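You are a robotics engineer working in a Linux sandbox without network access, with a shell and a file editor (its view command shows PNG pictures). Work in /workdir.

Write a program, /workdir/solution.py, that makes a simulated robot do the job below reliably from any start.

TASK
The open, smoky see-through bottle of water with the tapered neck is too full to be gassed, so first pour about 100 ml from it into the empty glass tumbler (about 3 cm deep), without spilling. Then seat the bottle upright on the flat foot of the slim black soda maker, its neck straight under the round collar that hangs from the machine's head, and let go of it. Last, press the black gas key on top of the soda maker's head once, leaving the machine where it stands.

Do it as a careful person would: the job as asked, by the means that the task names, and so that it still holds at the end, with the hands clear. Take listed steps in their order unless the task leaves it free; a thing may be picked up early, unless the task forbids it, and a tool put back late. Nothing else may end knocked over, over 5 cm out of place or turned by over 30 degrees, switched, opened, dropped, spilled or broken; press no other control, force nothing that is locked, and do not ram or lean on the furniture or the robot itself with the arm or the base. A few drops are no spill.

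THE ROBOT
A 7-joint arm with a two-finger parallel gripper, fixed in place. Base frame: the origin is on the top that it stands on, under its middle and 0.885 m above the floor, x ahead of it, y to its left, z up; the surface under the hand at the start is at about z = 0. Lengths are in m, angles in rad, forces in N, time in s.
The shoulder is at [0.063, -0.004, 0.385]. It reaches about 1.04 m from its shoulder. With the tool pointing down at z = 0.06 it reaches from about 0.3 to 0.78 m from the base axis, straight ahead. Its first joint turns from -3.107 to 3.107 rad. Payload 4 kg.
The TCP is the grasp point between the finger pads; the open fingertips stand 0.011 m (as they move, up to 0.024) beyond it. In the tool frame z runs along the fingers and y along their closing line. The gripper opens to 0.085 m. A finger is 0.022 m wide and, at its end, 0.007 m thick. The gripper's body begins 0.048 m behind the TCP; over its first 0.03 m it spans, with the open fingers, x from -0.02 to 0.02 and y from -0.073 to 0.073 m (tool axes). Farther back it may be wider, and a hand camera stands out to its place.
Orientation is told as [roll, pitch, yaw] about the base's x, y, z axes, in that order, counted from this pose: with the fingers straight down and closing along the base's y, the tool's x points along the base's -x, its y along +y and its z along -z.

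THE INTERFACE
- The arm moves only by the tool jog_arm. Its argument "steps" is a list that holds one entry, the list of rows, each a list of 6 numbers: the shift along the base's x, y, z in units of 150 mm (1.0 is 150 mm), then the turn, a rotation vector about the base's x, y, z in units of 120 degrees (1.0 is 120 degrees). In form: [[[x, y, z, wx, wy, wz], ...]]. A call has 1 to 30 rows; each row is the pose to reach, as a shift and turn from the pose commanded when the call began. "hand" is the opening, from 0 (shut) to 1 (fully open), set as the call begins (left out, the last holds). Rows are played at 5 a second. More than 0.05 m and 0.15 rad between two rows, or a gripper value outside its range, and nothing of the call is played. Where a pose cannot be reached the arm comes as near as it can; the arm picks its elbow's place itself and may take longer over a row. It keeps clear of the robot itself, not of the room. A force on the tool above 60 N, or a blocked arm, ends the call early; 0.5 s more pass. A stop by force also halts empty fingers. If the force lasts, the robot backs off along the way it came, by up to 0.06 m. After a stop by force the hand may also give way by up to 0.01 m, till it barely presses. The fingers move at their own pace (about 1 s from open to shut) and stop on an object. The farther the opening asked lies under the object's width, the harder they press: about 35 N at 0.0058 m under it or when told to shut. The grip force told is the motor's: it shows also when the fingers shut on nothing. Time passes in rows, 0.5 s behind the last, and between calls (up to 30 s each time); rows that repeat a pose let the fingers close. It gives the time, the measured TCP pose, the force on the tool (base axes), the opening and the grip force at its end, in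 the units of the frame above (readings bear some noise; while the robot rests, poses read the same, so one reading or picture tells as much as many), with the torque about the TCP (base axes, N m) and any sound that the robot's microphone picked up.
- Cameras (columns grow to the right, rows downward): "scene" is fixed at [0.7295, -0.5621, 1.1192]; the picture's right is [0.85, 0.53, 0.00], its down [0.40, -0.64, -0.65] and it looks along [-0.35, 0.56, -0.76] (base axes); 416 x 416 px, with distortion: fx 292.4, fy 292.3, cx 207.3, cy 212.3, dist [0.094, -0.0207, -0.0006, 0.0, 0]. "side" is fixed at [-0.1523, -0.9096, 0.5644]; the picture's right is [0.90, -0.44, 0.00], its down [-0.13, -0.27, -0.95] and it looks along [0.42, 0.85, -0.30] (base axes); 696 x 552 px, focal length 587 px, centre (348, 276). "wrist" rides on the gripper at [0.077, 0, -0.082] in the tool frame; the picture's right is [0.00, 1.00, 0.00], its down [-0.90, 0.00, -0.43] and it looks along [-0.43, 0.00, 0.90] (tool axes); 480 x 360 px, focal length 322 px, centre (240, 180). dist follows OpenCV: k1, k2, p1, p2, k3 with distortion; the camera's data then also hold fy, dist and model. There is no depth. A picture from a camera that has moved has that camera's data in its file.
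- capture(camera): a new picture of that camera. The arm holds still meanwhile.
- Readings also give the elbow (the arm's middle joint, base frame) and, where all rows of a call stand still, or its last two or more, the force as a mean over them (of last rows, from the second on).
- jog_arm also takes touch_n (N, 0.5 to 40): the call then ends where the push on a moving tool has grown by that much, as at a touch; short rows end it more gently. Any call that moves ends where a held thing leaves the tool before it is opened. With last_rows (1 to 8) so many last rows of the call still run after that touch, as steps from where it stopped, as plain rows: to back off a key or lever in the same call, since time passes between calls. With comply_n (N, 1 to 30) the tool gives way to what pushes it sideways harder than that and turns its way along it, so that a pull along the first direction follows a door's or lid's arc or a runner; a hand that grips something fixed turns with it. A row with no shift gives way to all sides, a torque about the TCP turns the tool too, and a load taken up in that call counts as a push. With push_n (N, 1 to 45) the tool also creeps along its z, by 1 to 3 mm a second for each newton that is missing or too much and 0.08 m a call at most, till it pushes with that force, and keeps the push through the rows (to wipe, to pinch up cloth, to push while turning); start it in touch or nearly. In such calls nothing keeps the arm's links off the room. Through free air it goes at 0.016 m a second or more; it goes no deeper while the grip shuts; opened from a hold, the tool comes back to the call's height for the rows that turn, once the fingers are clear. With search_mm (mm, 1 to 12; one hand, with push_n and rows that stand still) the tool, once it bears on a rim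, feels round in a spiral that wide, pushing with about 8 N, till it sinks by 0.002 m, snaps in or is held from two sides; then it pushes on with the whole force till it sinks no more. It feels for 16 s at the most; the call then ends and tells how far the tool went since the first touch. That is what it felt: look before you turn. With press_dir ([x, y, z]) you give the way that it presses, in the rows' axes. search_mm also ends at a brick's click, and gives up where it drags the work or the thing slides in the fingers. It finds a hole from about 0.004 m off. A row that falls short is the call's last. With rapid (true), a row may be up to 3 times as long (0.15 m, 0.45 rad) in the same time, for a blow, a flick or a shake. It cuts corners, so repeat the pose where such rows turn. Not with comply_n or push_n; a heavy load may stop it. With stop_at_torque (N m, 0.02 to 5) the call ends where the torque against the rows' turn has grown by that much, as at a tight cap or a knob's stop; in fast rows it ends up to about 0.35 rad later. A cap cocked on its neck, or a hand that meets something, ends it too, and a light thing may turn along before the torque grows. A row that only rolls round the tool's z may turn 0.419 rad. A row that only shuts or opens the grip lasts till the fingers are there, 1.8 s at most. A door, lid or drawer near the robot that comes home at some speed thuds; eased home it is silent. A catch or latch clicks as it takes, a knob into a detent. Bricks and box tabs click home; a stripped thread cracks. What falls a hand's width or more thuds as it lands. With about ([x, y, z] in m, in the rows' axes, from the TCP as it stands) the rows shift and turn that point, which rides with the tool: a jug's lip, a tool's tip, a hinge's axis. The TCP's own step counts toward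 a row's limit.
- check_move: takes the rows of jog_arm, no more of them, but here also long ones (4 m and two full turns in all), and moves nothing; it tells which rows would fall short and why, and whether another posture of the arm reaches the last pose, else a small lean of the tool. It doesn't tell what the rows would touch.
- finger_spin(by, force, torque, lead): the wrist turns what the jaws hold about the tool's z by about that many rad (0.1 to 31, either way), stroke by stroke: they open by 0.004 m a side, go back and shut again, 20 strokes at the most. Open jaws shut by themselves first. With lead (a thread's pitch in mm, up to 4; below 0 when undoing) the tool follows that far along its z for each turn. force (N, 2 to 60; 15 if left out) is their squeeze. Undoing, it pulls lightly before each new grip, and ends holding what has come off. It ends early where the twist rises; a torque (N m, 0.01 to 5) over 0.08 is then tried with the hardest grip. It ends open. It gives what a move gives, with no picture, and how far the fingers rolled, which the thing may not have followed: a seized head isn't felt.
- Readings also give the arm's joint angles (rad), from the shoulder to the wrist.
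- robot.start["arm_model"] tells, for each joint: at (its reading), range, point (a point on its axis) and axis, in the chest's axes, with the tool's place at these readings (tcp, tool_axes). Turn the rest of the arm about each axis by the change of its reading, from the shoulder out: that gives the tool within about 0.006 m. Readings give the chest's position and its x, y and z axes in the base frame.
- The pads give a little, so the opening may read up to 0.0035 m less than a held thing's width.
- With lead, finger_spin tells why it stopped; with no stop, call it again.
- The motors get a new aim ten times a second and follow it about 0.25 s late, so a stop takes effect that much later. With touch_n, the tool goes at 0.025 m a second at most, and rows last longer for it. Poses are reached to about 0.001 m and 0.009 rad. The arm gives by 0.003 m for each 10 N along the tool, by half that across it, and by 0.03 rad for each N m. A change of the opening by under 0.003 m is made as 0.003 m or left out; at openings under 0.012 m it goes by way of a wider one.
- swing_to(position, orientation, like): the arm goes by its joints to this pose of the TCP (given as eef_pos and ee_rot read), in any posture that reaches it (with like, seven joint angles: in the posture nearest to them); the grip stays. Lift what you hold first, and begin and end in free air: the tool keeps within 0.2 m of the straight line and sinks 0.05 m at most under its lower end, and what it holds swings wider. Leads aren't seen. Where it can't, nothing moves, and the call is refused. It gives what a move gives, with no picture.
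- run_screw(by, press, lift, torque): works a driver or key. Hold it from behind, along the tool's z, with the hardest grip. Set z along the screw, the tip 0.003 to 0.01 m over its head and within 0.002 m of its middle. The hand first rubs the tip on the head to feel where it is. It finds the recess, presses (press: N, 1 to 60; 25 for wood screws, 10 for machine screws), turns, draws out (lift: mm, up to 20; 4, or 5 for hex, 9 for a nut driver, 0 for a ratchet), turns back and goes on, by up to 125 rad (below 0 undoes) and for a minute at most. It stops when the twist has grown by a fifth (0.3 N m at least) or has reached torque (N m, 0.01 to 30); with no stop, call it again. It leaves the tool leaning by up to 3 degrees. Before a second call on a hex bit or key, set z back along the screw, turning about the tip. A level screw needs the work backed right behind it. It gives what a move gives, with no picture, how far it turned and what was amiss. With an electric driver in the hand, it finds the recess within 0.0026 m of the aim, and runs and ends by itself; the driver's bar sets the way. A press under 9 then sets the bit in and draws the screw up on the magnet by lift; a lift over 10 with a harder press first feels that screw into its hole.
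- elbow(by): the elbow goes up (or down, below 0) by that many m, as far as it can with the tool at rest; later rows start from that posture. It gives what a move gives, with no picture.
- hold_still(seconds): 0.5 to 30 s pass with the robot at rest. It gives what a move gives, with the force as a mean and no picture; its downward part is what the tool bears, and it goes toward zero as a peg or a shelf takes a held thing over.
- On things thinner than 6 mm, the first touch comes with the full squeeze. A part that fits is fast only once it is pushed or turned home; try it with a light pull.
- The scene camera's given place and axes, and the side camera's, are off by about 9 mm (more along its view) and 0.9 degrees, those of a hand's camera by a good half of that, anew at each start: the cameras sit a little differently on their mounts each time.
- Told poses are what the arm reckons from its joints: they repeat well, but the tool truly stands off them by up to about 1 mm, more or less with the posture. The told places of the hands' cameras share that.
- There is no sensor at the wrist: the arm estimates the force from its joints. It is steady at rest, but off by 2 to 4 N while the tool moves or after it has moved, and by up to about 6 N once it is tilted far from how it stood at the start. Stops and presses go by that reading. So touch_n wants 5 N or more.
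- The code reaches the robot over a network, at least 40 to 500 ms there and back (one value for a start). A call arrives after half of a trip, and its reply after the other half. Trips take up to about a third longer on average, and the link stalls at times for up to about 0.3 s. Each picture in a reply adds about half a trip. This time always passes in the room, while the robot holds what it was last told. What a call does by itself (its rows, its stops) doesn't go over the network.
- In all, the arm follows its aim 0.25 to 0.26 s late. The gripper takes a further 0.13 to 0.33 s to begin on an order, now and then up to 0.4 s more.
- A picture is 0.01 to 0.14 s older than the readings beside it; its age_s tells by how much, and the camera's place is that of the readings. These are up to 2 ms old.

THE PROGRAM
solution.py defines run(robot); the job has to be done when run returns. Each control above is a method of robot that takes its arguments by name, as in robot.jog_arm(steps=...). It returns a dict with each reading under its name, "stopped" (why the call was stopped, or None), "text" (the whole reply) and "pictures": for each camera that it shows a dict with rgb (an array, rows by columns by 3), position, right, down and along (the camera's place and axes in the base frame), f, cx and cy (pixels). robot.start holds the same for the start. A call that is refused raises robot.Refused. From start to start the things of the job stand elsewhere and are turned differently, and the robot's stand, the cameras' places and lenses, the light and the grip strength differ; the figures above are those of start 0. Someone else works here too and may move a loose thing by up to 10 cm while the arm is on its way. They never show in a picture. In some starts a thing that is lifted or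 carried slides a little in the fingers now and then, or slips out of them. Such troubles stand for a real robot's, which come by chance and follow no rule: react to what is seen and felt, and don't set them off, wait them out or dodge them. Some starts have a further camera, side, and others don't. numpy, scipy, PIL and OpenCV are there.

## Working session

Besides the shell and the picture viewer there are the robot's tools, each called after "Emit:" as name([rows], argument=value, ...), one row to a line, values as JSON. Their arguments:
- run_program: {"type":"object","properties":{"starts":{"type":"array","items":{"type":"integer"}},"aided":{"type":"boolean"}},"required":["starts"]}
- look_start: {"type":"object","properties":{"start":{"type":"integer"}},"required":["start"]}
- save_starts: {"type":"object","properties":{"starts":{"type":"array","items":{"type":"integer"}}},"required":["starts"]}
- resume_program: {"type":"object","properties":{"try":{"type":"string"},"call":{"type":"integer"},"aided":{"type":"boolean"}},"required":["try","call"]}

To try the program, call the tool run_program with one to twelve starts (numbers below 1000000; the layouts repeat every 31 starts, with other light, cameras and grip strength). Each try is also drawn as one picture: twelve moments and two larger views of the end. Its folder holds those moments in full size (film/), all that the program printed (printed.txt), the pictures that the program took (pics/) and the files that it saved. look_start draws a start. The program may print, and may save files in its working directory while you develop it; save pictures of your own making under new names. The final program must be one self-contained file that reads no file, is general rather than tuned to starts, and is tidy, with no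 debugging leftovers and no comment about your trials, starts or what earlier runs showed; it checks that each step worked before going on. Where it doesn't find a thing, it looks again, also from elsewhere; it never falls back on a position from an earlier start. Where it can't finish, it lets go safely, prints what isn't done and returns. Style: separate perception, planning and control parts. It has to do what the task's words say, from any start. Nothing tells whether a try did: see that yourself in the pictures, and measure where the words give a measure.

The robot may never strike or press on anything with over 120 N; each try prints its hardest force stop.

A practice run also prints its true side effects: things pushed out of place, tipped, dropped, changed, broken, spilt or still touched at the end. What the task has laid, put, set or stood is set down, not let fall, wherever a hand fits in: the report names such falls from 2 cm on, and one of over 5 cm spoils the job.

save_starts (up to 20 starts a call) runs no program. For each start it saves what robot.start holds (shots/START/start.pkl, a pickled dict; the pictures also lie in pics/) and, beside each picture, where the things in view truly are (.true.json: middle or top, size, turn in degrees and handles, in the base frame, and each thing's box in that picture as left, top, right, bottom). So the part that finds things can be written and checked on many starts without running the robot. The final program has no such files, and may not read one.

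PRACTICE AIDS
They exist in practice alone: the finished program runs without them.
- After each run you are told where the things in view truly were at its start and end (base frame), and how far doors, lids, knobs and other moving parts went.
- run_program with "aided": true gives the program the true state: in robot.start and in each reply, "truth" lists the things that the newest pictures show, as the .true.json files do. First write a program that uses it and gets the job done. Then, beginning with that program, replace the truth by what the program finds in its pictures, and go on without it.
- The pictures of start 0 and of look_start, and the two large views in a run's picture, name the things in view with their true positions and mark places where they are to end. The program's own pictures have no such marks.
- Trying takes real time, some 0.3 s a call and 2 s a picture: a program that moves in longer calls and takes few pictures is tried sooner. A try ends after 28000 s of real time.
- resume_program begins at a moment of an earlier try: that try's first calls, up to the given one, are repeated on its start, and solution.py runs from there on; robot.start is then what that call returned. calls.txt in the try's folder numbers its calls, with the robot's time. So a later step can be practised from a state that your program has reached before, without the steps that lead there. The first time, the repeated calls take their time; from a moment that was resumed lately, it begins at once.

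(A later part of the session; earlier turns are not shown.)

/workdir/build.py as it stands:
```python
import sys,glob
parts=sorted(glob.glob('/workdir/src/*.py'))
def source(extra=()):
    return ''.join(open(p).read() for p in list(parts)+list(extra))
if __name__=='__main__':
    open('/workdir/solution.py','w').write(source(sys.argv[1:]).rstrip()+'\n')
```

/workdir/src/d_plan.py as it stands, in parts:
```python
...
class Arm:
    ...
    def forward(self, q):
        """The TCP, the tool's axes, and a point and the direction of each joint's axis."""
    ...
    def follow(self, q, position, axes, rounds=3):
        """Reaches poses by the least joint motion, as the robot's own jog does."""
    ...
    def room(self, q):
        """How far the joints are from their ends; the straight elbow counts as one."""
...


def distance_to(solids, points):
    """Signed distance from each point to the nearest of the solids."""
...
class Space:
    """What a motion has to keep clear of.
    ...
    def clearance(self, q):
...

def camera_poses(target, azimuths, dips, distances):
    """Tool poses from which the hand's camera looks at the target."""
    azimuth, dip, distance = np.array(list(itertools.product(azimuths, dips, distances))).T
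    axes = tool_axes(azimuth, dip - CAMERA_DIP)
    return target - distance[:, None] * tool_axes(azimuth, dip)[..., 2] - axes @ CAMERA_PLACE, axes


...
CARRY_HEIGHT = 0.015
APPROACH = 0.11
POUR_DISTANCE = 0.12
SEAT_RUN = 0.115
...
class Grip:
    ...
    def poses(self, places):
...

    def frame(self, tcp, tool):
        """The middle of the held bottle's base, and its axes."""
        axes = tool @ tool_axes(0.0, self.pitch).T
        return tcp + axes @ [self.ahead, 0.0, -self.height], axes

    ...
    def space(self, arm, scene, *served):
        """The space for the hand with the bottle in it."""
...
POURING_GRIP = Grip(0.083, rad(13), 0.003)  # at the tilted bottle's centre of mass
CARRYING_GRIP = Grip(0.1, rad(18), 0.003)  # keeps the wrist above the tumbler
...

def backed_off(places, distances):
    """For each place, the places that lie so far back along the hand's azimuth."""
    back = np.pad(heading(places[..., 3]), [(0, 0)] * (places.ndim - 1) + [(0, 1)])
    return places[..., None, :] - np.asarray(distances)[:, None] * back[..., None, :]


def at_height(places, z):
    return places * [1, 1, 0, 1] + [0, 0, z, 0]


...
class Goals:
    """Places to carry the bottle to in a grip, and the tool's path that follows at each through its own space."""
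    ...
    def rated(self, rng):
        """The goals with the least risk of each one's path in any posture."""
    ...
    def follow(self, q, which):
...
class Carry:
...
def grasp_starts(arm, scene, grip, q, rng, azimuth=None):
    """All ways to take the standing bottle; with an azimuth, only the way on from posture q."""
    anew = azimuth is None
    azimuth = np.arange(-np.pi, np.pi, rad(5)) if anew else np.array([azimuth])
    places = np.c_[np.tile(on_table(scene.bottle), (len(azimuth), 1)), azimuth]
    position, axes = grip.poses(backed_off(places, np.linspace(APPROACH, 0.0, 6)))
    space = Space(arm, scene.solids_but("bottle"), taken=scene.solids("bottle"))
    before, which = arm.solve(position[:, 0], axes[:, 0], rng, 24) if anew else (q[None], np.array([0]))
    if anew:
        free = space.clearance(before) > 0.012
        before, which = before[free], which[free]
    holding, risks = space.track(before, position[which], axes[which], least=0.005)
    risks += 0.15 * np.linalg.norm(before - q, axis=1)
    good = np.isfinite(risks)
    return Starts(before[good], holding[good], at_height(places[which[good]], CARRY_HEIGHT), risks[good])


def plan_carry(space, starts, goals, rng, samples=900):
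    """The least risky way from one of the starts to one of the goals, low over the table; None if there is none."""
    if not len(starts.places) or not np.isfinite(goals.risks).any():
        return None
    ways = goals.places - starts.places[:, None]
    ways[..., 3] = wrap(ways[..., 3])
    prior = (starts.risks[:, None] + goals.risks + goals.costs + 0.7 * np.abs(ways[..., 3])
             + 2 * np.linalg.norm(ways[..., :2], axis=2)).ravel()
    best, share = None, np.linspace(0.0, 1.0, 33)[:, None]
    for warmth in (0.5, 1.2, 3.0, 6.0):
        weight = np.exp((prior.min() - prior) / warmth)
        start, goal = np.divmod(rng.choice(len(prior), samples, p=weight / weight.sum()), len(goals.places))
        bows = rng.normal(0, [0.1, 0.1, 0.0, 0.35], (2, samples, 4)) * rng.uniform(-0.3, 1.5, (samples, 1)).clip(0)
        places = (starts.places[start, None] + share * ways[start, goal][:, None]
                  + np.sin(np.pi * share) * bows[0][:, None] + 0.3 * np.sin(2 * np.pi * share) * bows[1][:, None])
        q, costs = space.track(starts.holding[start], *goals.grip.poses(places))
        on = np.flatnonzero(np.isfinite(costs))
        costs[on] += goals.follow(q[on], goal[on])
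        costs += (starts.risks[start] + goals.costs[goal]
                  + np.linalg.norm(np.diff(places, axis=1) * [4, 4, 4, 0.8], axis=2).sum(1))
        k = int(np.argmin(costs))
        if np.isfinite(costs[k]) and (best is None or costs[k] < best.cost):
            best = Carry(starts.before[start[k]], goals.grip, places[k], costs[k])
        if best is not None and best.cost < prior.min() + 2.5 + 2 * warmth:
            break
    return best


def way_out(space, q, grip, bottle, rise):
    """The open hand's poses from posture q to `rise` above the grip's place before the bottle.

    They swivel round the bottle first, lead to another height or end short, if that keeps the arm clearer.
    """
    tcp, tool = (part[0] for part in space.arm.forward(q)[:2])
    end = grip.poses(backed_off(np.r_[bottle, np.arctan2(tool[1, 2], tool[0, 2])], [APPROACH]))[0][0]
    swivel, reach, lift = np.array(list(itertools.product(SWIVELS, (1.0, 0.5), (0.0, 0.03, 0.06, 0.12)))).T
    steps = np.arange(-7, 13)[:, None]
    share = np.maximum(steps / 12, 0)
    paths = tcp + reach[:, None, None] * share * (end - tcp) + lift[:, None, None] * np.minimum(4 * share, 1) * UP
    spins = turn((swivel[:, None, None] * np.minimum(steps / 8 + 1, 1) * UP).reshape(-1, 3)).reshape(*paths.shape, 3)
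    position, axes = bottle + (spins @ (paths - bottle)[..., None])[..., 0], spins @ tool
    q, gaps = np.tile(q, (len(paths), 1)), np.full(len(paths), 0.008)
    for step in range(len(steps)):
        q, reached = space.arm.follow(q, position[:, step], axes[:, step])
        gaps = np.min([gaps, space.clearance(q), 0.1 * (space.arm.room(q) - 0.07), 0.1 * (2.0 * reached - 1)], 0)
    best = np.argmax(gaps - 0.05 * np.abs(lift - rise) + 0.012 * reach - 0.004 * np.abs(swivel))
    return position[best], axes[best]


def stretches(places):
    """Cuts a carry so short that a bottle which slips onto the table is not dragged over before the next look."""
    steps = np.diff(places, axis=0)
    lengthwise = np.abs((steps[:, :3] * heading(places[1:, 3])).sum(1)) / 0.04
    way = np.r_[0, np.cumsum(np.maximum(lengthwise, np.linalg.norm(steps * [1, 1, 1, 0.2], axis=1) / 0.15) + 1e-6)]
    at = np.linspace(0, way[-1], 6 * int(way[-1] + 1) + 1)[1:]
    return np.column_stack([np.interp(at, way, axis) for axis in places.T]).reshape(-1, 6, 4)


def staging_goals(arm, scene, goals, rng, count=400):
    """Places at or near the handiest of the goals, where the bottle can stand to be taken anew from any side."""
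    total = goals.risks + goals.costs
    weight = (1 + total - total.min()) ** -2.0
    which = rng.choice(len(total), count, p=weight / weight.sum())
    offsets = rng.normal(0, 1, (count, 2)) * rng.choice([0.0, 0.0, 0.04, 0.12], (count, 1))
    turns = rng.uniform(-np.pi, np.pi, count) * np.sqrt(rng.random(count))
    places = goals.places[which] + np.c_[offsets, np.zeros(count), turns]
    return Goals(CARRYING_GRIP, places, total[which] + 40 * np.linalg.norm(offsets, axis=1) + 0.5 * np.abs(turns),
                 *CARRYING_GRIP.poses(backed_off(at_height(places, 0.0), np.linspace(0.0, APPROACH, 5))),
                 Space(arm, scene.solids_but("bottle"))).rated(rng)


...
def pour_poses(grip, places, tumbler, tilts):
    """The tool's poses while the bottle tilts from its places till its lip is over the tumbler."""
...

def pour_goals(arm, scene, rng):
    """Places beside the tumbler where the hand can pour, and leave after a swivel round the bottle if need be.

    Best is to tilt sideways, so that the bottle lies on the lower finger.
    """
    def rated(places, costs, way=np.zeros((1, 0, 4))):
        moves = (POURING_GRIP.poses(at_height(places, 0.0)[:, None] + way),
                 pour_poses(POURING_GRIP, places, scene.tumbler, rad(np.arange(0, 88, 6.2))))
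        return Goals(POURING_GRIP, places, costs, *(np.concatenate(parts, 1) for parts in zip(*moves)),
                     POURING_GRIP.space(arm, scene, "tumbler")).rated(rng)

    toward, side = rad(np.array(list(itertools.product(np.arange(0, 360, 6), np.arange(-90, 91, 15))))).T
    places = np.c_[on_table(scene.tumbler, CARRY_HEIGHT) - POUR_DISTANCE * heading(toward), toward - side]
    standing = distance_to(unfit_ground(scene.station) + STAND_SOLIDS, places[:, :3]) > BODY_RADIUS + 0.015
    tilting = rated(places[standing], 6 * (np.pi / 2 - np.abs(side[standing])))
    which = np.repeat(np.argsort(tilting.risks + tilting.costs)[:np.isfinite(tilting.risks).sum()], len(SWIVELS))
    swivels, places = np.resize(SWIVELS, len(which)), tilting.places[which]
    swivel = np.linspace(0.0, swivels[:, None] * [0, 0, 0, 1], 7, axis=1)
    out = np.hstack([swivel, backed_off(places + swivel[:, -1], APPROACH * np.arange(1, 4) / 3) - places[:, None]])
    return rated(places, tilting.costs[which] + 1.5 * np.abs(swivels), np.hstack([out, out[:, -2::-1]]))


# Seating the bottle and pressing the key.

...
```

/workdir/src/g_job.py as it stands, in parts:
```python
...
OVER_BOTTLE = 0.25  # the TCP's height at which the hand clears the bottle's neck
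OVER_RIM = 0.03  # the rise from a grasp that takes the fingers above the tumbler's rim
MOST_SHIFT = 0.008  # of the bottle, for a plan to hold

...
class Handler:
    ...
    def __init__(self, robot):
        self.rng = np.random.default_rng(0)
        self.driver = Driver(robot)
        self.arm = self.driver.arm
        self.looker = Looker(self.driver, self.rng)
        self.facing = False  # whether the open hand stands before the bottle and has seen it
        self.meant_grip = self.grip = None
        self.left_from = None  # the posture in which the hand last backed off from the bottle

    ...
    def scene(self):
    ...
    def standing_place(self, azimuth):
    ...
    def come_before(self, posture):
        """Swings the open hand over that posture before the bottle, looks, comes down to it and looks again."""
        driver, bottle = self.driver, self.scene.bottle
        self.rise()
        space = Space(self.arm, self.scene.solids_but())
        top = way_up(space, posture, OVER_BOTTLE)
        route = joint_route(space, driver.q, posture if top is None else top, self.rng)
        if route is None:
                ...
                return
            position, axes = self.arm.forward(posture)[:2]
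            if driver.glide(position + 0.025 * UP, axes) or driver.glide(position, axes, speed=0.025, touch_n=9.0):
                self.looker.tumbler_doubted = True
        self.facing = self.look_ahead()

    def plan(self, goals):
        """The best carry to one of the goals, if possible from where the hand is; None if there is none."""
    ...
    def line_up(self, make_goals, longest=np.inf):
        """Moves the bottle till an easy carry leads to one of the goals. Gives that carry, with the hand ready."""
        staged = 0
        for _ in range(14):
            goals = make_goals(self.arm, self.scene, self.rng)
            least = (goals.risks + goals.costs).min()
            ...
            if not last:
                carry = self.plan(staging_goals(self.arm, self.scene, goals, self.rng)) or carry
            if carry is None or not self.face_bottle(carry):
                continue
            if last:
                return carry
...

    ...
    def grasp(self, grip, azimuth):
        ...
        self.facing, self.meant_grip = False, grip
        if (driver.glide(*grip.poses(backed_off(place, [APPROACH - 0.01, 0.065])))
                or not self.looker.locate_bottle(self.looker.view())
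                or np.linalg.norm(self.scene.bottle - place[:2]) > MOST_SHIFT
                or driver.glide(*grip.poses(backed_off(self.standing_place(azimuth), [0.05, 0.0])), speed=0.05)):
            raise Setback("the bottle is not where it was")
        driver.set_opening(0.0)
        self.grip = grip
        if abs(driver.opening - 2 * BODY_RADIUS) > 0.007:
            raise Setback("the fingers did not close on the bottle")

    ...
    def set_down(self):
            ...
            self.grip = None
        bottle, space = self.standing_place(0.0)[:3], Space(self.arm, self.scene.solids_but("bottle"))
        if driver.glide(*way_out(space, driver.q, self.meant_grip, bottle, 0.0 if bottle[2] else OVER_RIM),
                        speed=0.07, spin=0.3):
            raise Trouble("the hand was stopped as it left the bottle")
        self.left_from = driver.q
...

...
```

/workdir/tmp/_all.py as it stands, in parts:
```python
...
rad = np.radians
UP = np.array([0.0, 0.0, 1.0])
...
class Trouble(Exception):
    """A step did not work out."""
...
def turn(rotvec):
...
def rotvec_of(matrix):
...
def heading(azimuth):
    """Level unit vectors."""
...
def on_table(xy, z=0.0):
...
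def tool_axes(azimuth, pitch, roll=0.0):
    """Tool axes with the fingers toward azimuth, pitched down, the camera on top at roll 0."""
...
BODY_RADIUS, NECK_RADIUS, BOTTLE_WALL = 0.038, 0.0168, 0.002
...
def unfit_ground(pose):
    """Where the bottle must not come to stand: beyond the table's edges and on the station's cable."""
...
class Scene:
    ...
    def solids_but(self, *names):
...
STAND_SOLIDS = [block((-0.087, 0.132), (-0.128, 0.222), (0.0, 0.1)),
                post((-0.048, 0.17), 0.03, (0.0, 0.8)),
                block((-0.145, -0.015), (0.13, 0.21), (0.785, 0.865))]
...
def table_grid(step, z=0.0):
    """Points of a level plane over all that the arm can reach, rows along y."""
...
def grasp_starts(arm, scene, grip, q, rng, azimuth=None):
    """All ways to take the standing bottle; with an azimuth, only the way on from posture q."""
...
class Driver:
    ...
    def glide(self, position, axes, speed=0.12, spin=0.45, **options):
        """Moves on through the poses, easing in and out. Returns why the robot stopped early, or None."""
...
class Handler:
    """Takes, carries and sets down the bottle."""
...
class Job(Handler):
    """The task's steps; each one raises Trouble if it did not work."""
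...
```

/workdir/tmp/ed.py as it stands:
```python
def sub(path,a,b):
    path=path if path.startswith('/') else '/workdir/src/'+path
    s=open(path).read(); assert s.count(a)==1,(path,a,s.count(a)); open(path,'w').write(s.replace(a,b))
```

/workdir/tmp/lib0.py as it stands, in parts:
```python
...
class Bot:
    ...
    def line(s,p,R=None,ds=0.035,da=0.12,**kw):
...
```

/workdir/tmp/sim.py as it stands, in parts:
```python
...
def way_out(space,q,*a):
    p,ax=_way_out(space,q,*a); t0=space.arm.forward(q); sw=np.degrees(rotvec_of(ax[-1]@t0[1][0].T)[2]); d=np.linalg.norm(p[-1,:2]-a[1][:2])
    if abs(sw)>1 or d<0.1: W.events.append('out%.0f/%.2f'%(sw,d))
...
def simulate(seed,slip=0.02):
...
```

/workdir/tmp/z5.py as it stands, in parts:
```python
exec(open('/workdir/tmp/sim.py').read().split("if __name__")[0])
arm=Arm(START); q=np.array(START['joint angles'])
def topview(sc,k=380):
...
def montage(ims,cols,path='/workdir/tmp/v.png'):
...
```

```bash
cd /workdir && cp tmp/src_019/d_plan.py src/d_plan.py && python - <<'EOF'
exec(open('/workdir/tmp/ed.py').read())
P='/workdir/src/d_plan.py'
s=open(P).read()
def cut(s,a,b,new=''):
    i=s.index(a); j=s.index(b,i); return s[:i]+new+s[j:]
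s=cut(s,'def way_out(','def camera_poses(')
s=cut(s,'def backed_off(','def at_height(')
s=cut(s,'def pour_goals(','# Seating the bottle and pressing the key.','''def pour_goals(arm, scene, rng):
    """Places beside the tumbler. Best is to tilt sideways, so that the bottle lies on the lower finger."""
    toward, side = rad(np.array(list(itertools.product(np.arange(0, 360, 6), np.arange(-90, 91, 15))))).T
    places = np.c_[on_table(scene.tumbler, CARRY_HEIGHT) - POUR_DISTANCE * heading(toward), toward - side]
    standing = standing_room(scene, places[:, :3]) > 0.012
    places, costs = places[standing], 6 * (np.pi / 2 - np.abs(side[standing])) + 12 * detours(scene, places[standing])
    moves = (POURING_GRIP.approach(at_height(places, 0.0), APPROACH * (1 - np.abs(np.linspace(-1, 1, 7)))),
             pour_poses(POURING_GRIP, places, scene.tumbler, rad(np.arange(0, 88, 6.2))))
    return Goals(POURING_GRIP, places, costs, *(np.concatenate(parts, 1) for parts in zip(*moves)),
                 POURING_GRIP.space(arm, scene, "tumbler")).rated(rng)


''')
open(P,'w').write(s)
sub(P,'''APPROACH = 0.11
''','''APPROACH, APPROACH_RISE, APPROACH_PITCH = 0.11, 0.05, rad(15)
''')
sub(P,'''    def frame(self, tcp, tool):
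''','''    def approach(self, places, distances):
        """The open hand's poses so far before each place: the farther, the higher and steeper, to spare the wrist."""
        share, azimuth = np.asarray(distances) / APPROACH, places[..., 3, None]
        back = share[:, None] * (APPROACH_RISE * UP - APPROACH * heading(azimuth))
        return self.poses(places)[0][..., None, :] + back, tool_axes(azimuth, self.pitch + share * APPROACH_PITCH)

    def frame(self, tcp, tool):
''')
sub(P,"grip.poses(backed_off(places, np.linspace(APPROACH, 0.0, 6)))","grip.approach(places, np.linspace(APPROACH, 0.0, 6))")
sub(P,"*CARRYING_GRIP.poses(backed_off(at_height(places, 0.0), np.linspace(0.0, APPROACH, 5))),","*CARRYING_GRIP.approach(at_height(places, 0.0), np.linspace(0.0, APPROACH, 5)),")
sub(P,"rng.choice([0.0, 0.0, 0.04, 0.12], (count, 1))","rng.choice([0.0, 0.0, 0.04, 0.12, 0.25], (count, 1))")
sub(P,"def staging_goals(arm, scene, goals, rng, count=400):","def staging_goals(arm, scene, goals, rng, count=500):")
sub(P,'''def stretches(places):''','''def way_out(space, q, grip, place):
    """The open hand's poses from posture q away from the bottle; higher or cut short, if that keeps the arm clearer."""
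    tcp, tool = (part[0] for part in space.arm.forward(q)[:2])
    end, end_axes = (part[0] for part in grip.approach(place, [APPROACH]))
    reach, lift = np.array(list(itertools.product((1.0, 0.5), (0.0, 0.03, 0.08)))).T
    share = reach[:, None, None] * np.linspace(0.0, 1.0, 13)[1:, None]
    position = tcp + share * (end - tcp) + lift[:, None, None] * np.minimum(4 * share, 1) * UP
    axes = turn(share.reshape(-1, 1) * rotvec_of(end_axes @ tool.T)).reshape(*position.shape, 3) @ tool
    q, gaps = np.tile(q, (len(position), 1)), np.full(len(position), 0.008)
    for step in range(position.shape[1]):
        q, reached = space.arm.follow(q, position[:, step], axes[:, step])
        gaps = np.minimum(gaps, np.where(reached & (space.arm.room(q) > 0), space.clearance(q), -0.1))
    best = np.argmax(gaps - 0.05 * lift + 0.012 * reach)
    return position[best], axes[best]


def standing_room(scene, points):
    """The gap around the bottle if it stood at these points."""
    solids = scene.solids_but("bottle") + STAND_SOLIDS + unfit_ground(scene.station)
    return distance_to(solids, points) - BODY_RADIUS


def detours(scene, places, step=0.01):
    """How much longer than a straight line the bottle's way to each place is, through wide gaps only."""
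    grid = table_grid(step, CARRY_HEIGHT)
    wide, way = standing_room(scene, grid) > 0.025, np.zeros(grid.shape[:2])
    reached = np.linalg.norm(grid[..., :2] - scene.bottle, axis=2) < 0.04
    for k in range(130):
        reached = ndimage.binary_dilation(reached, ndimage.generate_binary_structure(2, 1 + k % 2), mask=wide)
        way += step * ~reached
    columns, rows = np.rint((places[:, :2] - grid[0, 0, :2]) / step).astype(int).T
    way = ndimage.minimum_filter(way, 7)[rows, columns]
    return np.maximum(way - np.linalg.norm(places[:, :2] - scene.bottle, axis=1), 0.0)


def stretches(places):''')
G='g_job.py'
sub(G,'''        bottle, space = self.standing_place(0.0)[:3], Space(self.arm, self.scene.solids_but("bottle"))
        if driver.glide(*way_out(space, driver.q, self.meant_grip, bottle, 0.0 if bottle[2] else OVER_RIM),
                        speed=0.07, spin=0.3):
''','''        space = Space(self.arm, self.scene.solids_but("bottle"))
        if driver.glide(*way_out(space, driver.q, self.meant_grip, self.standing_place(self.azimuth)), speed=0.07):
''')
sub(G,'''OVER_RIM = 0.03  # the rise from a grasp that takes the fingers above the tumbler's rim
''','')
sub(G,'''            position, axes = self.arm.forward(posture)[:2]
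            if driver.glide(position + 0.025 * UP, axes) or driver.glide(position, axes, speed=0.025, touch_n=9.0):
                self.looker.tumbler_doubted = True
''','''            if driver.glide(*self.arm.forward(posture)[:2]):
                raise Trouble("the empty hand met something")
''')
sub(G,"grip.poses(backed_off(place, [APPROACH - 0.01, 0.065]))","grip.approach(place, [APPROACH - 0.01, 0.065])")
sub(G,"grip.poses(backed_off(self.standing_place(azimuth), [0.05, 0.0]))","grip.approach(self.standing_place(azimuth), [0.05, 0.0])")
sub('/workdir/tmp/sim.py',"d=np.linalg.norm(p[-1,:2]-a[1][:2])","d=np.linalg.norm(p[-1,:2]-a[1][:2]); sw=100*(p[-1,2]-a[1][2]-a[0].height-0.05)")
EOF
grep -n backed_off src/*.py
(timeout 570 python tmp/sim.py 22 23 24 8 9 1050 1053 1054 > tmp/o1.txt 2>&1 &  timeout 570 python tmp/sim.py 1062 1135 1138 1020 1022 0 1 2 > tmp/o2.txt 2>&1; wait); cat tmp/o1.txt tmp/o2.txt | cut -c1-300
```

```text
22 ok   grasps 3 calls 100 cpu 13 gap 7/0@71 | pour 11 side60 seat 18  
23 ok   grasps 3 calls 93 cpu 12 gap 20/0@36 | slip pour 11 side-75 seat 16  
24 ok   grasps 4 calls 95 cpu 18 gap 12/0@70 | pour 14 side60 seat 16  
8 ok   grasps 3 calls 85 cpu 9 gap 22/0@67 | slip pour 10 side-30 seat 14  
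9 ok   grasps 3 calls 81 cpu 10 gap 21/0@26 | pour 9 side-61 seat 15  
1050 ok   grasps 3 calls 96 cpu 9 gap 8/0@36 | pour 12 side90 seat 15 slip  
1053 ok   grasps 3 calls 86 cpu 11 gap 19/0@48 | pour 23 side0 seat 17  
1054 ok   grasps 5 calls 159 cpu 22 gap 8/0@102 | slip pour 9 side-75 seat 15  
1062 ok   grasps 3 calls 98 cpu 13 gap 7/0@71 | pour 16 side45 seat 17  
1135 ok   grasps 3 calls 91 cpu 13 gap 9/0@39 | pour 15 side90 seat 17  
1138 ok   grasps 3 calls 81 cpu 9 gap 22/0@64 | pour 13 side-14 seat 14  
1020 ok   grasps 3 calls 88 cpu 12 gap 8/0@59 | pour 17 side90 seat 17  
1022 ok   grasps 3 calls 89 cpu 13 gap 8/0@38 | slip pour 13 side90 seat 16  
0 ok   grasps 3 calls 112 cpu 11 gap 20/0@47 | pour 8 side75 seat 13  
1 ok   grasps 3 calls 114 cpu 10 gap 19/0@48 | pour 8 side75 seat 14 slip  
2 ok   grasps 3 calls 96 cpu 10 gap 18/0@21 | pour 9 side-60 seat 14 slip  
```

```bash
cd /workdir && cp -r src tmp/src_nod && (nohup python tmp/sim.py 100:126 1040:1150 > tmp/o3.txt 2>&1 & nohup python tmp/sim.py 200:226 1150:1260 > tmp/o4.txt 2>&1 & wait); echo done
```

```text
Still running in the background as job /tmp/bash_jobs.1000/1d636ca8dc04 (pid 8928).
```

```bash
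cd /workdir && sleep 480; cat tmp/o3.txt tmp/o4.txt | wc -l; cat tmp/o3.txt tmp/o4.txt | grep -E "FAIL|none|reach|!l|!come|Error|out|gap -|gap [0-4]/" | cut -c1-330
```

```text
272
1068 ok   grasps 3 calls 85 cpu 9 gap 20/0@30 | none pour 7 side-75 seat 14  
1072 ok   grasps 3 calls 84 cpu 9 gap 20/0@29 | none slip pour 7 side-75 seat 14  
1086 ok   grasps 3 calls 99 cpu 9 gap 17/0@75 | none pour 9 side-75 seat 18  
1124 ok   grasps 4 calls 108 cpu 14 gap 10/0@14 | none pour 8 side-75 slip seat 14 slip  
1131 ok   grasps 5 calls 115 cpu 9 gap 19/0@82 | pour 7 side-75 seat 15 slipx2 !carry:the bottle slid in the fingers seat 12 slipx2 !carry:the bottle slid in the fingers out-1/0.06 seat 13  
1142 ok   grasps 3 calls 90 cpu 8 gap 4/0@41 | pour 13 side-90 slip seat 16  
1145 ok   grasps 5 calls 152 cpu 18 gap 6/0@99 | pour 8 side-75 nonex5 seat 15 slip  
1152 ok   grasps 3 calls 94 cpu 12 gap 6/0@64 | none pour 10 side76 seat 16  
1203 ok   grasps 3 calls 94 cpu 9 gap 7/0@37 | pour 16 side90 out3/0.11 seat 17  
1212 ok   grasps 3 calls 87 cpu 9 gap 19/0@70 | none pour 7 side-75 seat 14  
1217 ok   grasps 3 calls 88 cpu 10 gap 18/0@31 | none pour 7 side-75 seat 14  
1222 ok   grasps 4 calls 135 cpu 18 gap 6/0@89 | none pour 9 side-75 slip nonex5 seat 16  
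1228 ok   grasps 3 calls 80 cpu 17 gap 9/0@29 | nonex5 pour 17 side90 seat 16  
1234 FAIL grasps 3 calls 87 cpu 55 gap 15/0@21 | slip pour 9 side-75 nonex28 !line_up:there is no free way for the bottle nonex28 !line_up:there is no free way for the bottle  pressing the gas key (there is no free way for the bottle). rob [-0.77 -0.04] -45 B [-0.37 -0.04] T [-0.6   0.24]
1240 ok   grasps 5 calls 147 cpu 33 gap 5/0@97 | none pour 8 side-60 nonex17 seat 15  
1247 ok   grasps 4 calls 97 cpu 9 gap 6/0@20 | none slipx2 !carry:the bottle slid in the fingers none pour 7 side-75 seat 18  
```

```bash
cd /workdir && cat > tmp/z8.py <<'EOF'
exec(open('/workdir/tmp/z5.py').read().rsplit('\nif __name__',1)[0])
paths=[]; _carry=Handler.carry
def carry(self,c,*a): paths.append(c.places.copy()); return _carry(self,c,*a)
Handler.carry=carry
class Stop(BaseException): pass
def seat(self): raise Stop
Job.seat=seat
ims=[]
for s in map(int,sys.argv[1:]):
    paths.clear()
    try: simulate(s)
    except Stop: pass
    sc=W.scene; im,px=topview(sc); rng=np.random.default_rng(0)
    for P in paths:
        for p in P[::2]: cv2.circle(im,px(p),2,(0,0,200),-1); cv2.line(im,px(p),px(p[:3]-0.3*heading(p[3])),(120,120,230),1)
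    st=grasp_starts(arm,sc,CARRYING_GRIP,q,rng); print(len(st.places))
    for p in st.places: cv2.line(im,px(p),px(p[:3]-0.15*heading(p[3])),(200,80,0),1)
    ims.append(im)
montage(ims,2)
EOF
python tmp/z8.py 1234 1240 1222 1145
```

```text
144
169
285
268
```

View /workdir/tmp/v.png

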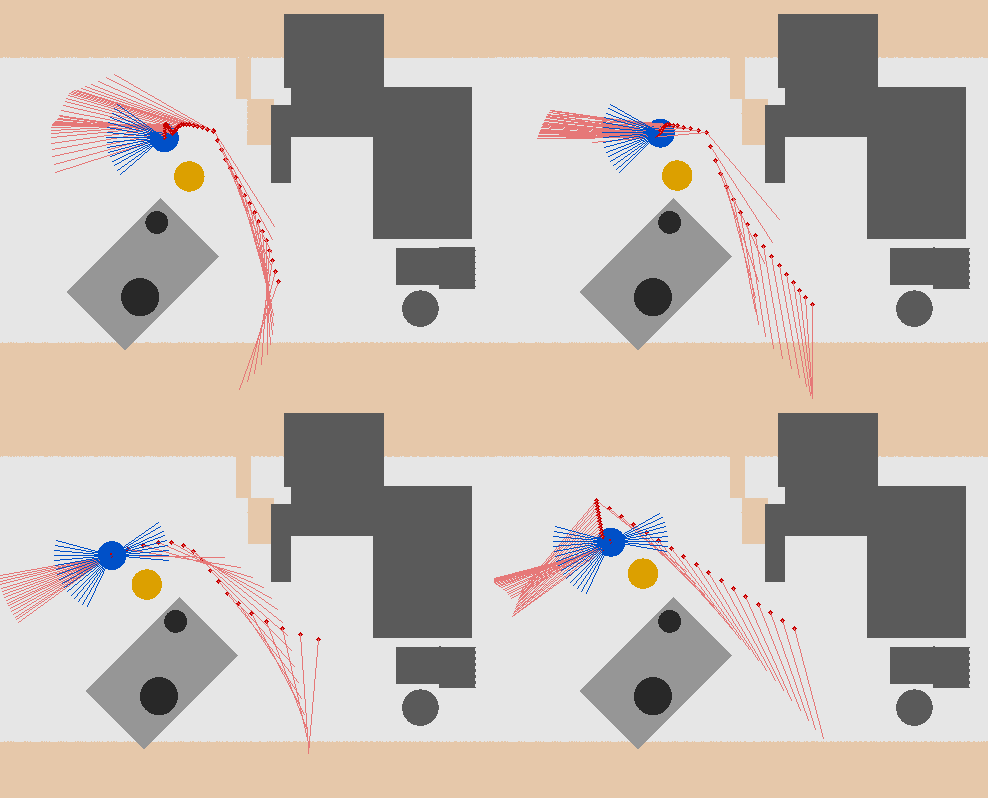

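```bash
cd /workdir && python - <<'EOF'
exec(open('/workdir/tmp/ed.py').read())
P='d_plan.py'; G='g_job.py'
sub(P,'''def staging_goals(arm, scene, goals, rng, count=500):
    """Places at or near the handiest of the goals, where the bottle can stand to be taken anew from any side."""
''','''def standing_goals(arm, scene, places, costs, rng):
    """Places where the bottle is set down, to be taken anew from any side."""
    leaving = CARRYING_GRIP.approach(at_height(places, 0.0), np.linspace(0.0, APPROACH, 5))
    return Goals(CARRYING_GRIP, places, costs, *leaving, Space(arm, scene.solids_but("bottle"))).rated(rng)


def retreat_goals(arm, scene, stops, rng):
    """The places that the bottle was taken from on its way here."""
    places = at_height(np.array(stops), CARRY_HEIGHT)
    away = np.linalg.norm(places[:, :2] - scene.bottle, axis=1) > 0.04
    return standing_goals(arm, scene, places, np.where(away, 0.0, np.inf), rng)


def staging_goals(arm, scene, goals, rng, count=500):
    """Places at or near the handiest of the goals."""
''')
sub(P,'''    return Goals(CARRYING_GRIP, places, total[which] + 40 * np.linalg.norm(offsets, axis=1) + 0.5 * np.abs(turns),
                 *CARRYING_GRIP.approach(at_height(places, 0.0), np.linspace(0.0, APPROACH, 5)),
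                 Space(arm, scene.solids_but("bottle"))).rated(rng)
''','''    costs = total[which] + 40 * np.linalg.norm(offsets, axis=1) + 0.5 * np.abs(turns)
    return standing_goals(arm, scene, places, costs, rng)
''')
sub(P,"not np.isfinite(goals.risks).any():","not np.isfinite(goals.risks + goals.costs).any():")
sub(G,'''        self.left_from = None ''','''        self.stops = []  # the places that the bottle was taken from
        self.left_from = None ''')
sub(G,'''        staged = 0
        for _ in range(14):
''','''        staged = 0
        for attempt in range(14):
''')
sub(G,'''                carry = self.plan(staging_goals(self.arm, self.scene, goals, self.rng)) or carry
''','''                carry = self.plan(staging_goals(self.arm, self.scene, goals, self.rng)) or carry
            if carry is None and self.stops and attempt % 3 == 2:
                carry, last = self.plan(retreat_goals(self.arm, self.scene, self.stops, self.rng)), False
''')
sub(G,'''        self.grip = grip
        if abs(''','''        self.grip = grip
        self.stops.append(place)
        if abs(''')
EOF
sed -n '/def line_up/,/no free way for the bottle/p' src/g_job.py
(timeout 570 python tmp/sim.py 1234 1240 1228 > tmp/o1.txt 2>&1 &  timeout 570 python tmp/sim.py 1222 1145 1054 1131 > tmp/o2.txt 2>&1; wait); cat tmp/o1.txt tmp/o2.txt | cut -c1-300
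```

```text
    def line_up(self, make_goals, longest=np.inf):
        """Moves the bottle till an easy carry leads to one of the goals. Gives that carry, with the hand ready."""
        staged = 0
        for attempt in range(14):
            goals = make_goals(self.arm, self.scene, self.rng)
            least = (goals.risks + goals.costs).min()
            if not np.isfinite(least):
                continue
            carry = self.plan(goals)
            last = carry is not None and (staged > 1 or carry.span < longest and carry.cost < least + 12)
            if not last:
                carry = self.plan(staging_goals(self.arm, self.scene, goals, self.rng)) or carry
            if carry is None and self.stops and attempt % 3 == 2:
                carry, last = self.plan(retreat_goals(self.arm, self.scene, self.stops, self.rng)), False
            if carry is None or not self.face_bottle(carry):
                continue
            if last:
                return carry
            with contextlib.suppress(Setback):
                self.carry(carry)
                staged += 1
            self.set_down()
            self.facing = self.look_ahead()
        raise Trouble("there is no free way for the bottle")
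1234 ok   grasps 5 calls 153 cpu 28 gap 10/0@119 | slip pour 9 side-75 nonex6 seat 18  
1240 ok   grasps 5 calls 159 cpu 33 gap 10/0@24 | none pour 8 side-60 nonex6 seat 20  
1228 ok   grasps 3 calls 80 cpu 15 gap 9/0@29 | nonex5 pour 17 side90 seat 16  
1222 ok   grasps 4 calls 135 cpu 17 gap 6/0@89 | none pour 9 side-75 slip nonex5 seat 16  
1145 ok   grasps 5 calls 152 cpu 23 gap 6/0@99 | pour 8 side-75 nonex5 seat 15 slip  
1054 ok   grasps 5 calls 159 cpu 18 gap 8/0@102 | slip pour 9 side-75 seat 15  
1131 ok   grasps 5 calls 115 cpu 11 gap 19/0@82 | pour 7 side-75 seat 15 slipx2 !carry:the bottle slid in the fingers seat 12 slipx2 !carry:the bottle slid in the fingers out-1/0.06 seat 13  
```

```bash
cd /workdir && python - <<'EOF'
exec(open('/workdir/tmp/ed.py').read())
sub('g_job.py',"carry, last = self.plan(retreat_goals(self.arm, self.scene, self.stops, self.rng)), False","carry = self.plan(retreat_goals(self.arm, self.scene, self.stops, self.rng))")
EOF
python build.py tmp/log.py
```

```text
(no output)
```

Emit:
run_program(starts=[53,54,55,52,101,103], aided=true)

```text
start 53: the program ran to its end; ended at 672 s after 283 calls; force stops 0; side effects: none; picture: runs/022_start53/film.png
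truly, at the start (base frame, m): soda bottle middle [0.275, 0.532, 0.111], turned 120.0 degrees; tumbler middle [0.282, -0.011, 0.046], turned 58.0 degrees; soda maker gas key middle [0.162, 0.7, 0.34], slid to -0.0 (shut 0.0, open 0.004)
truly, at the end (base frame, m): soda bottle middle [0.275, 0.532, 0.111], turned 120.0 degrees; tumbler middle [0.282, -0.011, 0.046], turned 58.0 degrees; soda maker stand top [0.162, 0.675, 0.016], turned 0.0 degrees; soda maker gas key middle [0.162, 0.7, 0.34], slid to -0.0 (shut 0.0, open 0.004); coffee canister lid middle [0.272, 0.68, 0.21], turned 180.0 degrees; soda maker bottle collar middle [0.162, 0.675, 0.269], slid to 0.0 (shut 0.0, open 0.03); coffee canister middle [0.272, 0.68, 0.1], turned 180.0 degrees; soda maker middle [0.166, 0.72, 0.19], turned 0.0 degrees
truly, parts that move: soda maker gas key slides from 0 (shut) to 4 (open) mm: -0 at the start, -0 to -0 on the way, -0 at the end; ice maker lid turns from 0 (shut) to 100 (open) degrees: -0 at the start, -0 to -0 on the way, -0 at the end; soda maker bottle collar slides from 0 (shut) to 30 (open) mm: 0 at the start, 0 to 0 on the way, 0 at the end; coffee machine lid turns from 0 (shut) to 100 (open) degrees: -0 at the start, -0 to -0 on the way, -0 at the end; ice maker ice key slides from 0 (shut) to 4 (open) mm: -0 at the start, -0 to -0 on the way, -0 at the end
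Not done: pouring the water, seating the bottle, pressing the gas key (there is no free way for the bottle).

start 54: the program ran to its end; ended at 356 s after 173 calls; force stops 0; side effects: none; picture: runs/022_start54/film.png
truly, at the start (base frame, m): soda bottle middle [0.602, -0.158, 0.111], turned 33.0 degrees; tumbler middle [0.191, -0.171, 0.046], turned -128.0 degrees; soda maker stand top [0.775, -0.062, 0.016], turned -90.0 degrees; soda maker gas key middle [0.8, -0.062, 0.34], slid to -0.0 (shut 0.0, open 0.004); ice maker lid middle [0.785, 0.132, 0.407], turned to -0.0 degrees (shut 0.0, open 100.0)
truly, at the end (base frame, m): soda bottle middle [0.776, -0.063, 0.127], turned -8.0 degrees; tumbler middle [0.191, -0.171, 0.046], turned -128.0 degrees; soda maker stand top [0.775, -0.062, 0.016], turned -90.0 degrees; soda maker gas key middle [0.8, -0.062, 0.34], slid to -0.0 (shut 0.0, open 0.004); ice maker lid middle [0.785, 0.132, 0.407], turned to -0.0 degrees (shut 0.0, open 100.0); soda maker bottle collar middle [0.775, -0.062, 0.269], slid to 0.0 (shut 0.0, open 0.03); coffee canister lid middle [0.78, -0.172, 0.21], turned 90.0 degrees; soda maker middle [0.82, -0.065, 0.19], turned -90.0 degrees; ice maker ice key middle [0.735, 0.34, 0.416], slid to -0.0 (shut 0.0, open 0.004)
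truly, parts that move: soda maker gas key slides from 0 (shut) to 4 (open) mm: -0 at the start, -0 to 4 on the way, -0 at the end; ice maker lid turns from 0 (shut) to 100 (open) degrees: -0 at the start, -0 to -0 on the way, -0 at the end; coffee machine lid turns from 0 (shut) to 100 (open) degrees: -0 at the start, -0 to -0 on the way, -0 at the end; ice maker ice key slides from 0 (shut) to 4 (open) mm: -0 at the start, -0 to -0 on the way, -0 at the end; soda maker bottle collar slides from 0 (shut) to 30 (open) mm: 0 at the start, 0 to 0 on the way, 0 at the end

start 55: the program ran to its end; ended at 463 s after 224 calls; force stops 0; side effects: none; picture: runs/022_start55/film.png
truly, at the start (base frame, m): soda bottle middle [0.279, -0.389, 0.111], turned -84.0 degrees; tumbler middle [0.054, -0.222, 0.046], turned 32.0 degrees; soda maker stand top [0.61, -0.556, 0.016], turned -135.0 degrees; soda maker gas key middle [0.628, -0.574, 0.34], slid to -0.0 (shut 0.0, open 0.004)
truly, at the end (base frame, m): tumbler middle [0.054, -0.222, 0.046], turned 32.0 degrees; ice maker lid middle [0.754, -0.427, 0.407], turned to -0.0 degrees (shut 0.0, open 100.0); coffee canister lid middle [0.536, -0.638, 0.21], turned 45.0 degrees; soda maker middle [0.64, -0.591, 0.19], turned -135.0 degrees; ice maker ice key middle [0.866, -0.244, 0.416], slid to -0.0 (shut 0.0, open 0.004)
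truly, parts that move: soda maker gas key slides from 0 (shut) to 4 (open) mm: -0 at the start, -0 to 4 on the way, -0 at the end; coffee machine lid turns from 0 (shut) to 100 (open) degrees: -0 at the start, -0 to -0 on the way, -0 at the end; ice maker lid turns from 0 (shut) to 100 (open) degrees: -0 at the start, -0 to -0 on the way, -0 at the end; soda maker bottle collar slides from 0 (shut) to 30 (open) mm: 0 at the start, 0 to 0 on the way, 0 at the end; ice maker ice key slides from 0 (shut) to 4 (open) mm: -0 at the start, -0 to -0 on the way, -0 at the end

start 52: the program ran to its end; ended at 396 s after 191 calls; force stops 0; side effects: none; picture: runs/022_start52/film.png
truly, at the start (base frame, m): soda bottle middle [0.536, -0.261, 0.111], turned 165.0 degrees; tumbler middle [0.004, -0.403, 0.046], turned -28.0 degrees; soda maker stand top [0.675, -0.262, 0.016], turned -90.0 degrees; soda maker gas key middle [0.7, -0.262, 0.34], slid to -0.0 (shut 0.0, open 0.004); ice maker lid middle [0.685, -0.068, 0.407], turned to -0.0 degrees (shut 0.0, open 100.0); coffee machine lid middle [0.442, 0.305, 0.346], turned to -0.0 degrees (shut 0.0, open 100.0); ice maker plug middle [0.347, 0.11, 0.09], turned 90.0 degrees
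truly, at the end (base frame, m): soda bottle middle [0.677, -0.263, 0.127], turned 101.0 degrees; ice maker lid middle [0.685, -0.068, 0.407], turned to -0.0 degrees (shut 0.0, open 100.0); soda maker bottle collar middle [0.675, -0.262, 0.269], slid to 0.0 (shut 0.0, open 0.03); coffee canister lid middle [0.68, -0.372, 0.21], turned 90.0 degrees; soda maker middle [0.72, -0.265, 0.19], turned -90.0 degrees; coffee canister middle [0.68, -0.372, 0.1], turned 90.0 degrees
truly, parts that move: soda maker gas key slides from 0 (shut) to 4 (open) mm: -0 at the start, -0 to 4 on the way, -0 at the end; ice maker lid turns from 0 (shut) to 100 (open) degrees: -0 at the start, -0 to -0 on the way, -0 at the end; coffee machine lid turns from 0 (shut) to 100 (open) degrees: -0 at the start, -0 to -0 on the way, -0 at the end; ice maker ice key slides from 0 (shut) to 4 (open) mm: -0 at the start, -0 to -0 on the way, -0 at the end; soda maker bottle collar slides from 0 (shut) to 30 (open) mm: 0 at the start, 0 to 0 on the way, 0 at the end

start 101: the program ran to its end; ended at 315 s after 145 calls; force stops 0; side effects: none; picture: runs/022_start101/film.png
truly, at the start (base frame, m): soda bottle middle [0.504, 0.387, 0.111], turned 55.0 degrees; tumbler middle [0.02, 0.372, 0.046], turned 95.0 degrees; soda maker stand top [0.521, 0.575, 0.016], turned -45.0 degrees; soda maker gas key middle [0.539, 0.593, 0.34], slid to -0.0 (shut 0.0, open 0.004); soda maker bottle collar middle [0.521, 0.575, 0.269], slid to 0.0 (shut 0.0, open 0.03); coffee canister lid middle [0.602, 0.501, 0.21], turned 135.0 degrees
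truly, at the end (base frame, m): soda bottle middle [0.523, 0.575, 0.127], turned 1.0 degrees; tumbler middle [0.02, 0.372, 0.046], turned 95.0 degrees; ice maker lid middle [0.391, 0.719, 0.407], turned to -0.0 degrees (shut 0.0, open 100.0); soda maker bottle collar middle [0.521, 0.575, 0.269], slid to 0.0 (shut 0.0, open 0.03); coffee canister lid middle [0.602, 0.501, 0.21], turned 135.0 degrees; soda maker middle [0.555, 0.604, 0.19], turned -45.0 degrees; ice maker ice key middle [0.209, 0.831, 0.416], slid to -0.0 (shut 0.0, open 0.004); coffee canister middle [0.602, 0.501, 0.1], turned 135.0 degrees
truly, parts that move: soda maker gas key slides from 0 (shut) to 4 (open) mm: -0 at the start, -0 to 4 on the way, -0 at the end; soda maker bottle collar slides from 0 (shut) to 30 (open) mm: 0 at the start, 0 to 0 on the way, 0 at the end; ice maker lid turns from 0 (shut) to 100 (open) degrees: -0 at the start, -0 to -0 on the way, -0 at the end; ice maker ice key slides from 0 (shut) to 4 (open) mm: -0 at the start, -0 to -0 on the way, -0 at the end

start 103: the program ran to its end; ended at 261 s after 123 calls; force stops 0; side effects: none; picture: runs/022_start103/film.png
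truly, at the start (base frame, m): soda bottle middle [0.559, 0.35, 0.111], turned 55.0 degrees; tumbler middle [0.24, 0.266, 0.046], turned 172.0 degrees; soda maker stand top [0.556, 0.54, 0.016], turned -45.0 degrees; soda maker gas key middle [0.574, 0.557, 0.34], slid to -0.0 (shut 0.0, open 0.004)
truly, at the end (base frame, m): soda bottle middle [0.558, 0.541, 0.127], turned 19.0 degrees; tumbler middle [0.24, 0.266, 0.046], turned 172.0 degrees; ice maker lid middle [0.427, 0.684, 0.407], turned to -0.0 degrees (shut 0.0, open 100.0); soda maker bottle collar middle [0.557, 0.54, 0.269], slid to 0.0 (shut 0.0, open 0.03); coffee canister lid middle [0.638, 0.465, 0.21], turned 135.0 degrees; soda maker middle [0.591, 0.569, 0.19], turned -45.0 degrees
truly, parts that move: soda maker gas key slides from 0 (shut) to 4 (open) mm: -0 at the start, -0 to 4 on the way, -0 at the end; ice maker lid turns from 0 (shut) to 100 (open) degrees: -0 at the start, -0 to -0 on the way, -0 at the end; soda maker bottle collar slides from 0 (shut) to 30 (open) mm: 0 at the start, 0 to 0 on the way, 0 at the end; ice maker ice key slides from 0 (shut) to 4 (open) mm: -0 at the start, -0 to -0 on the way, -0 at the end
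```

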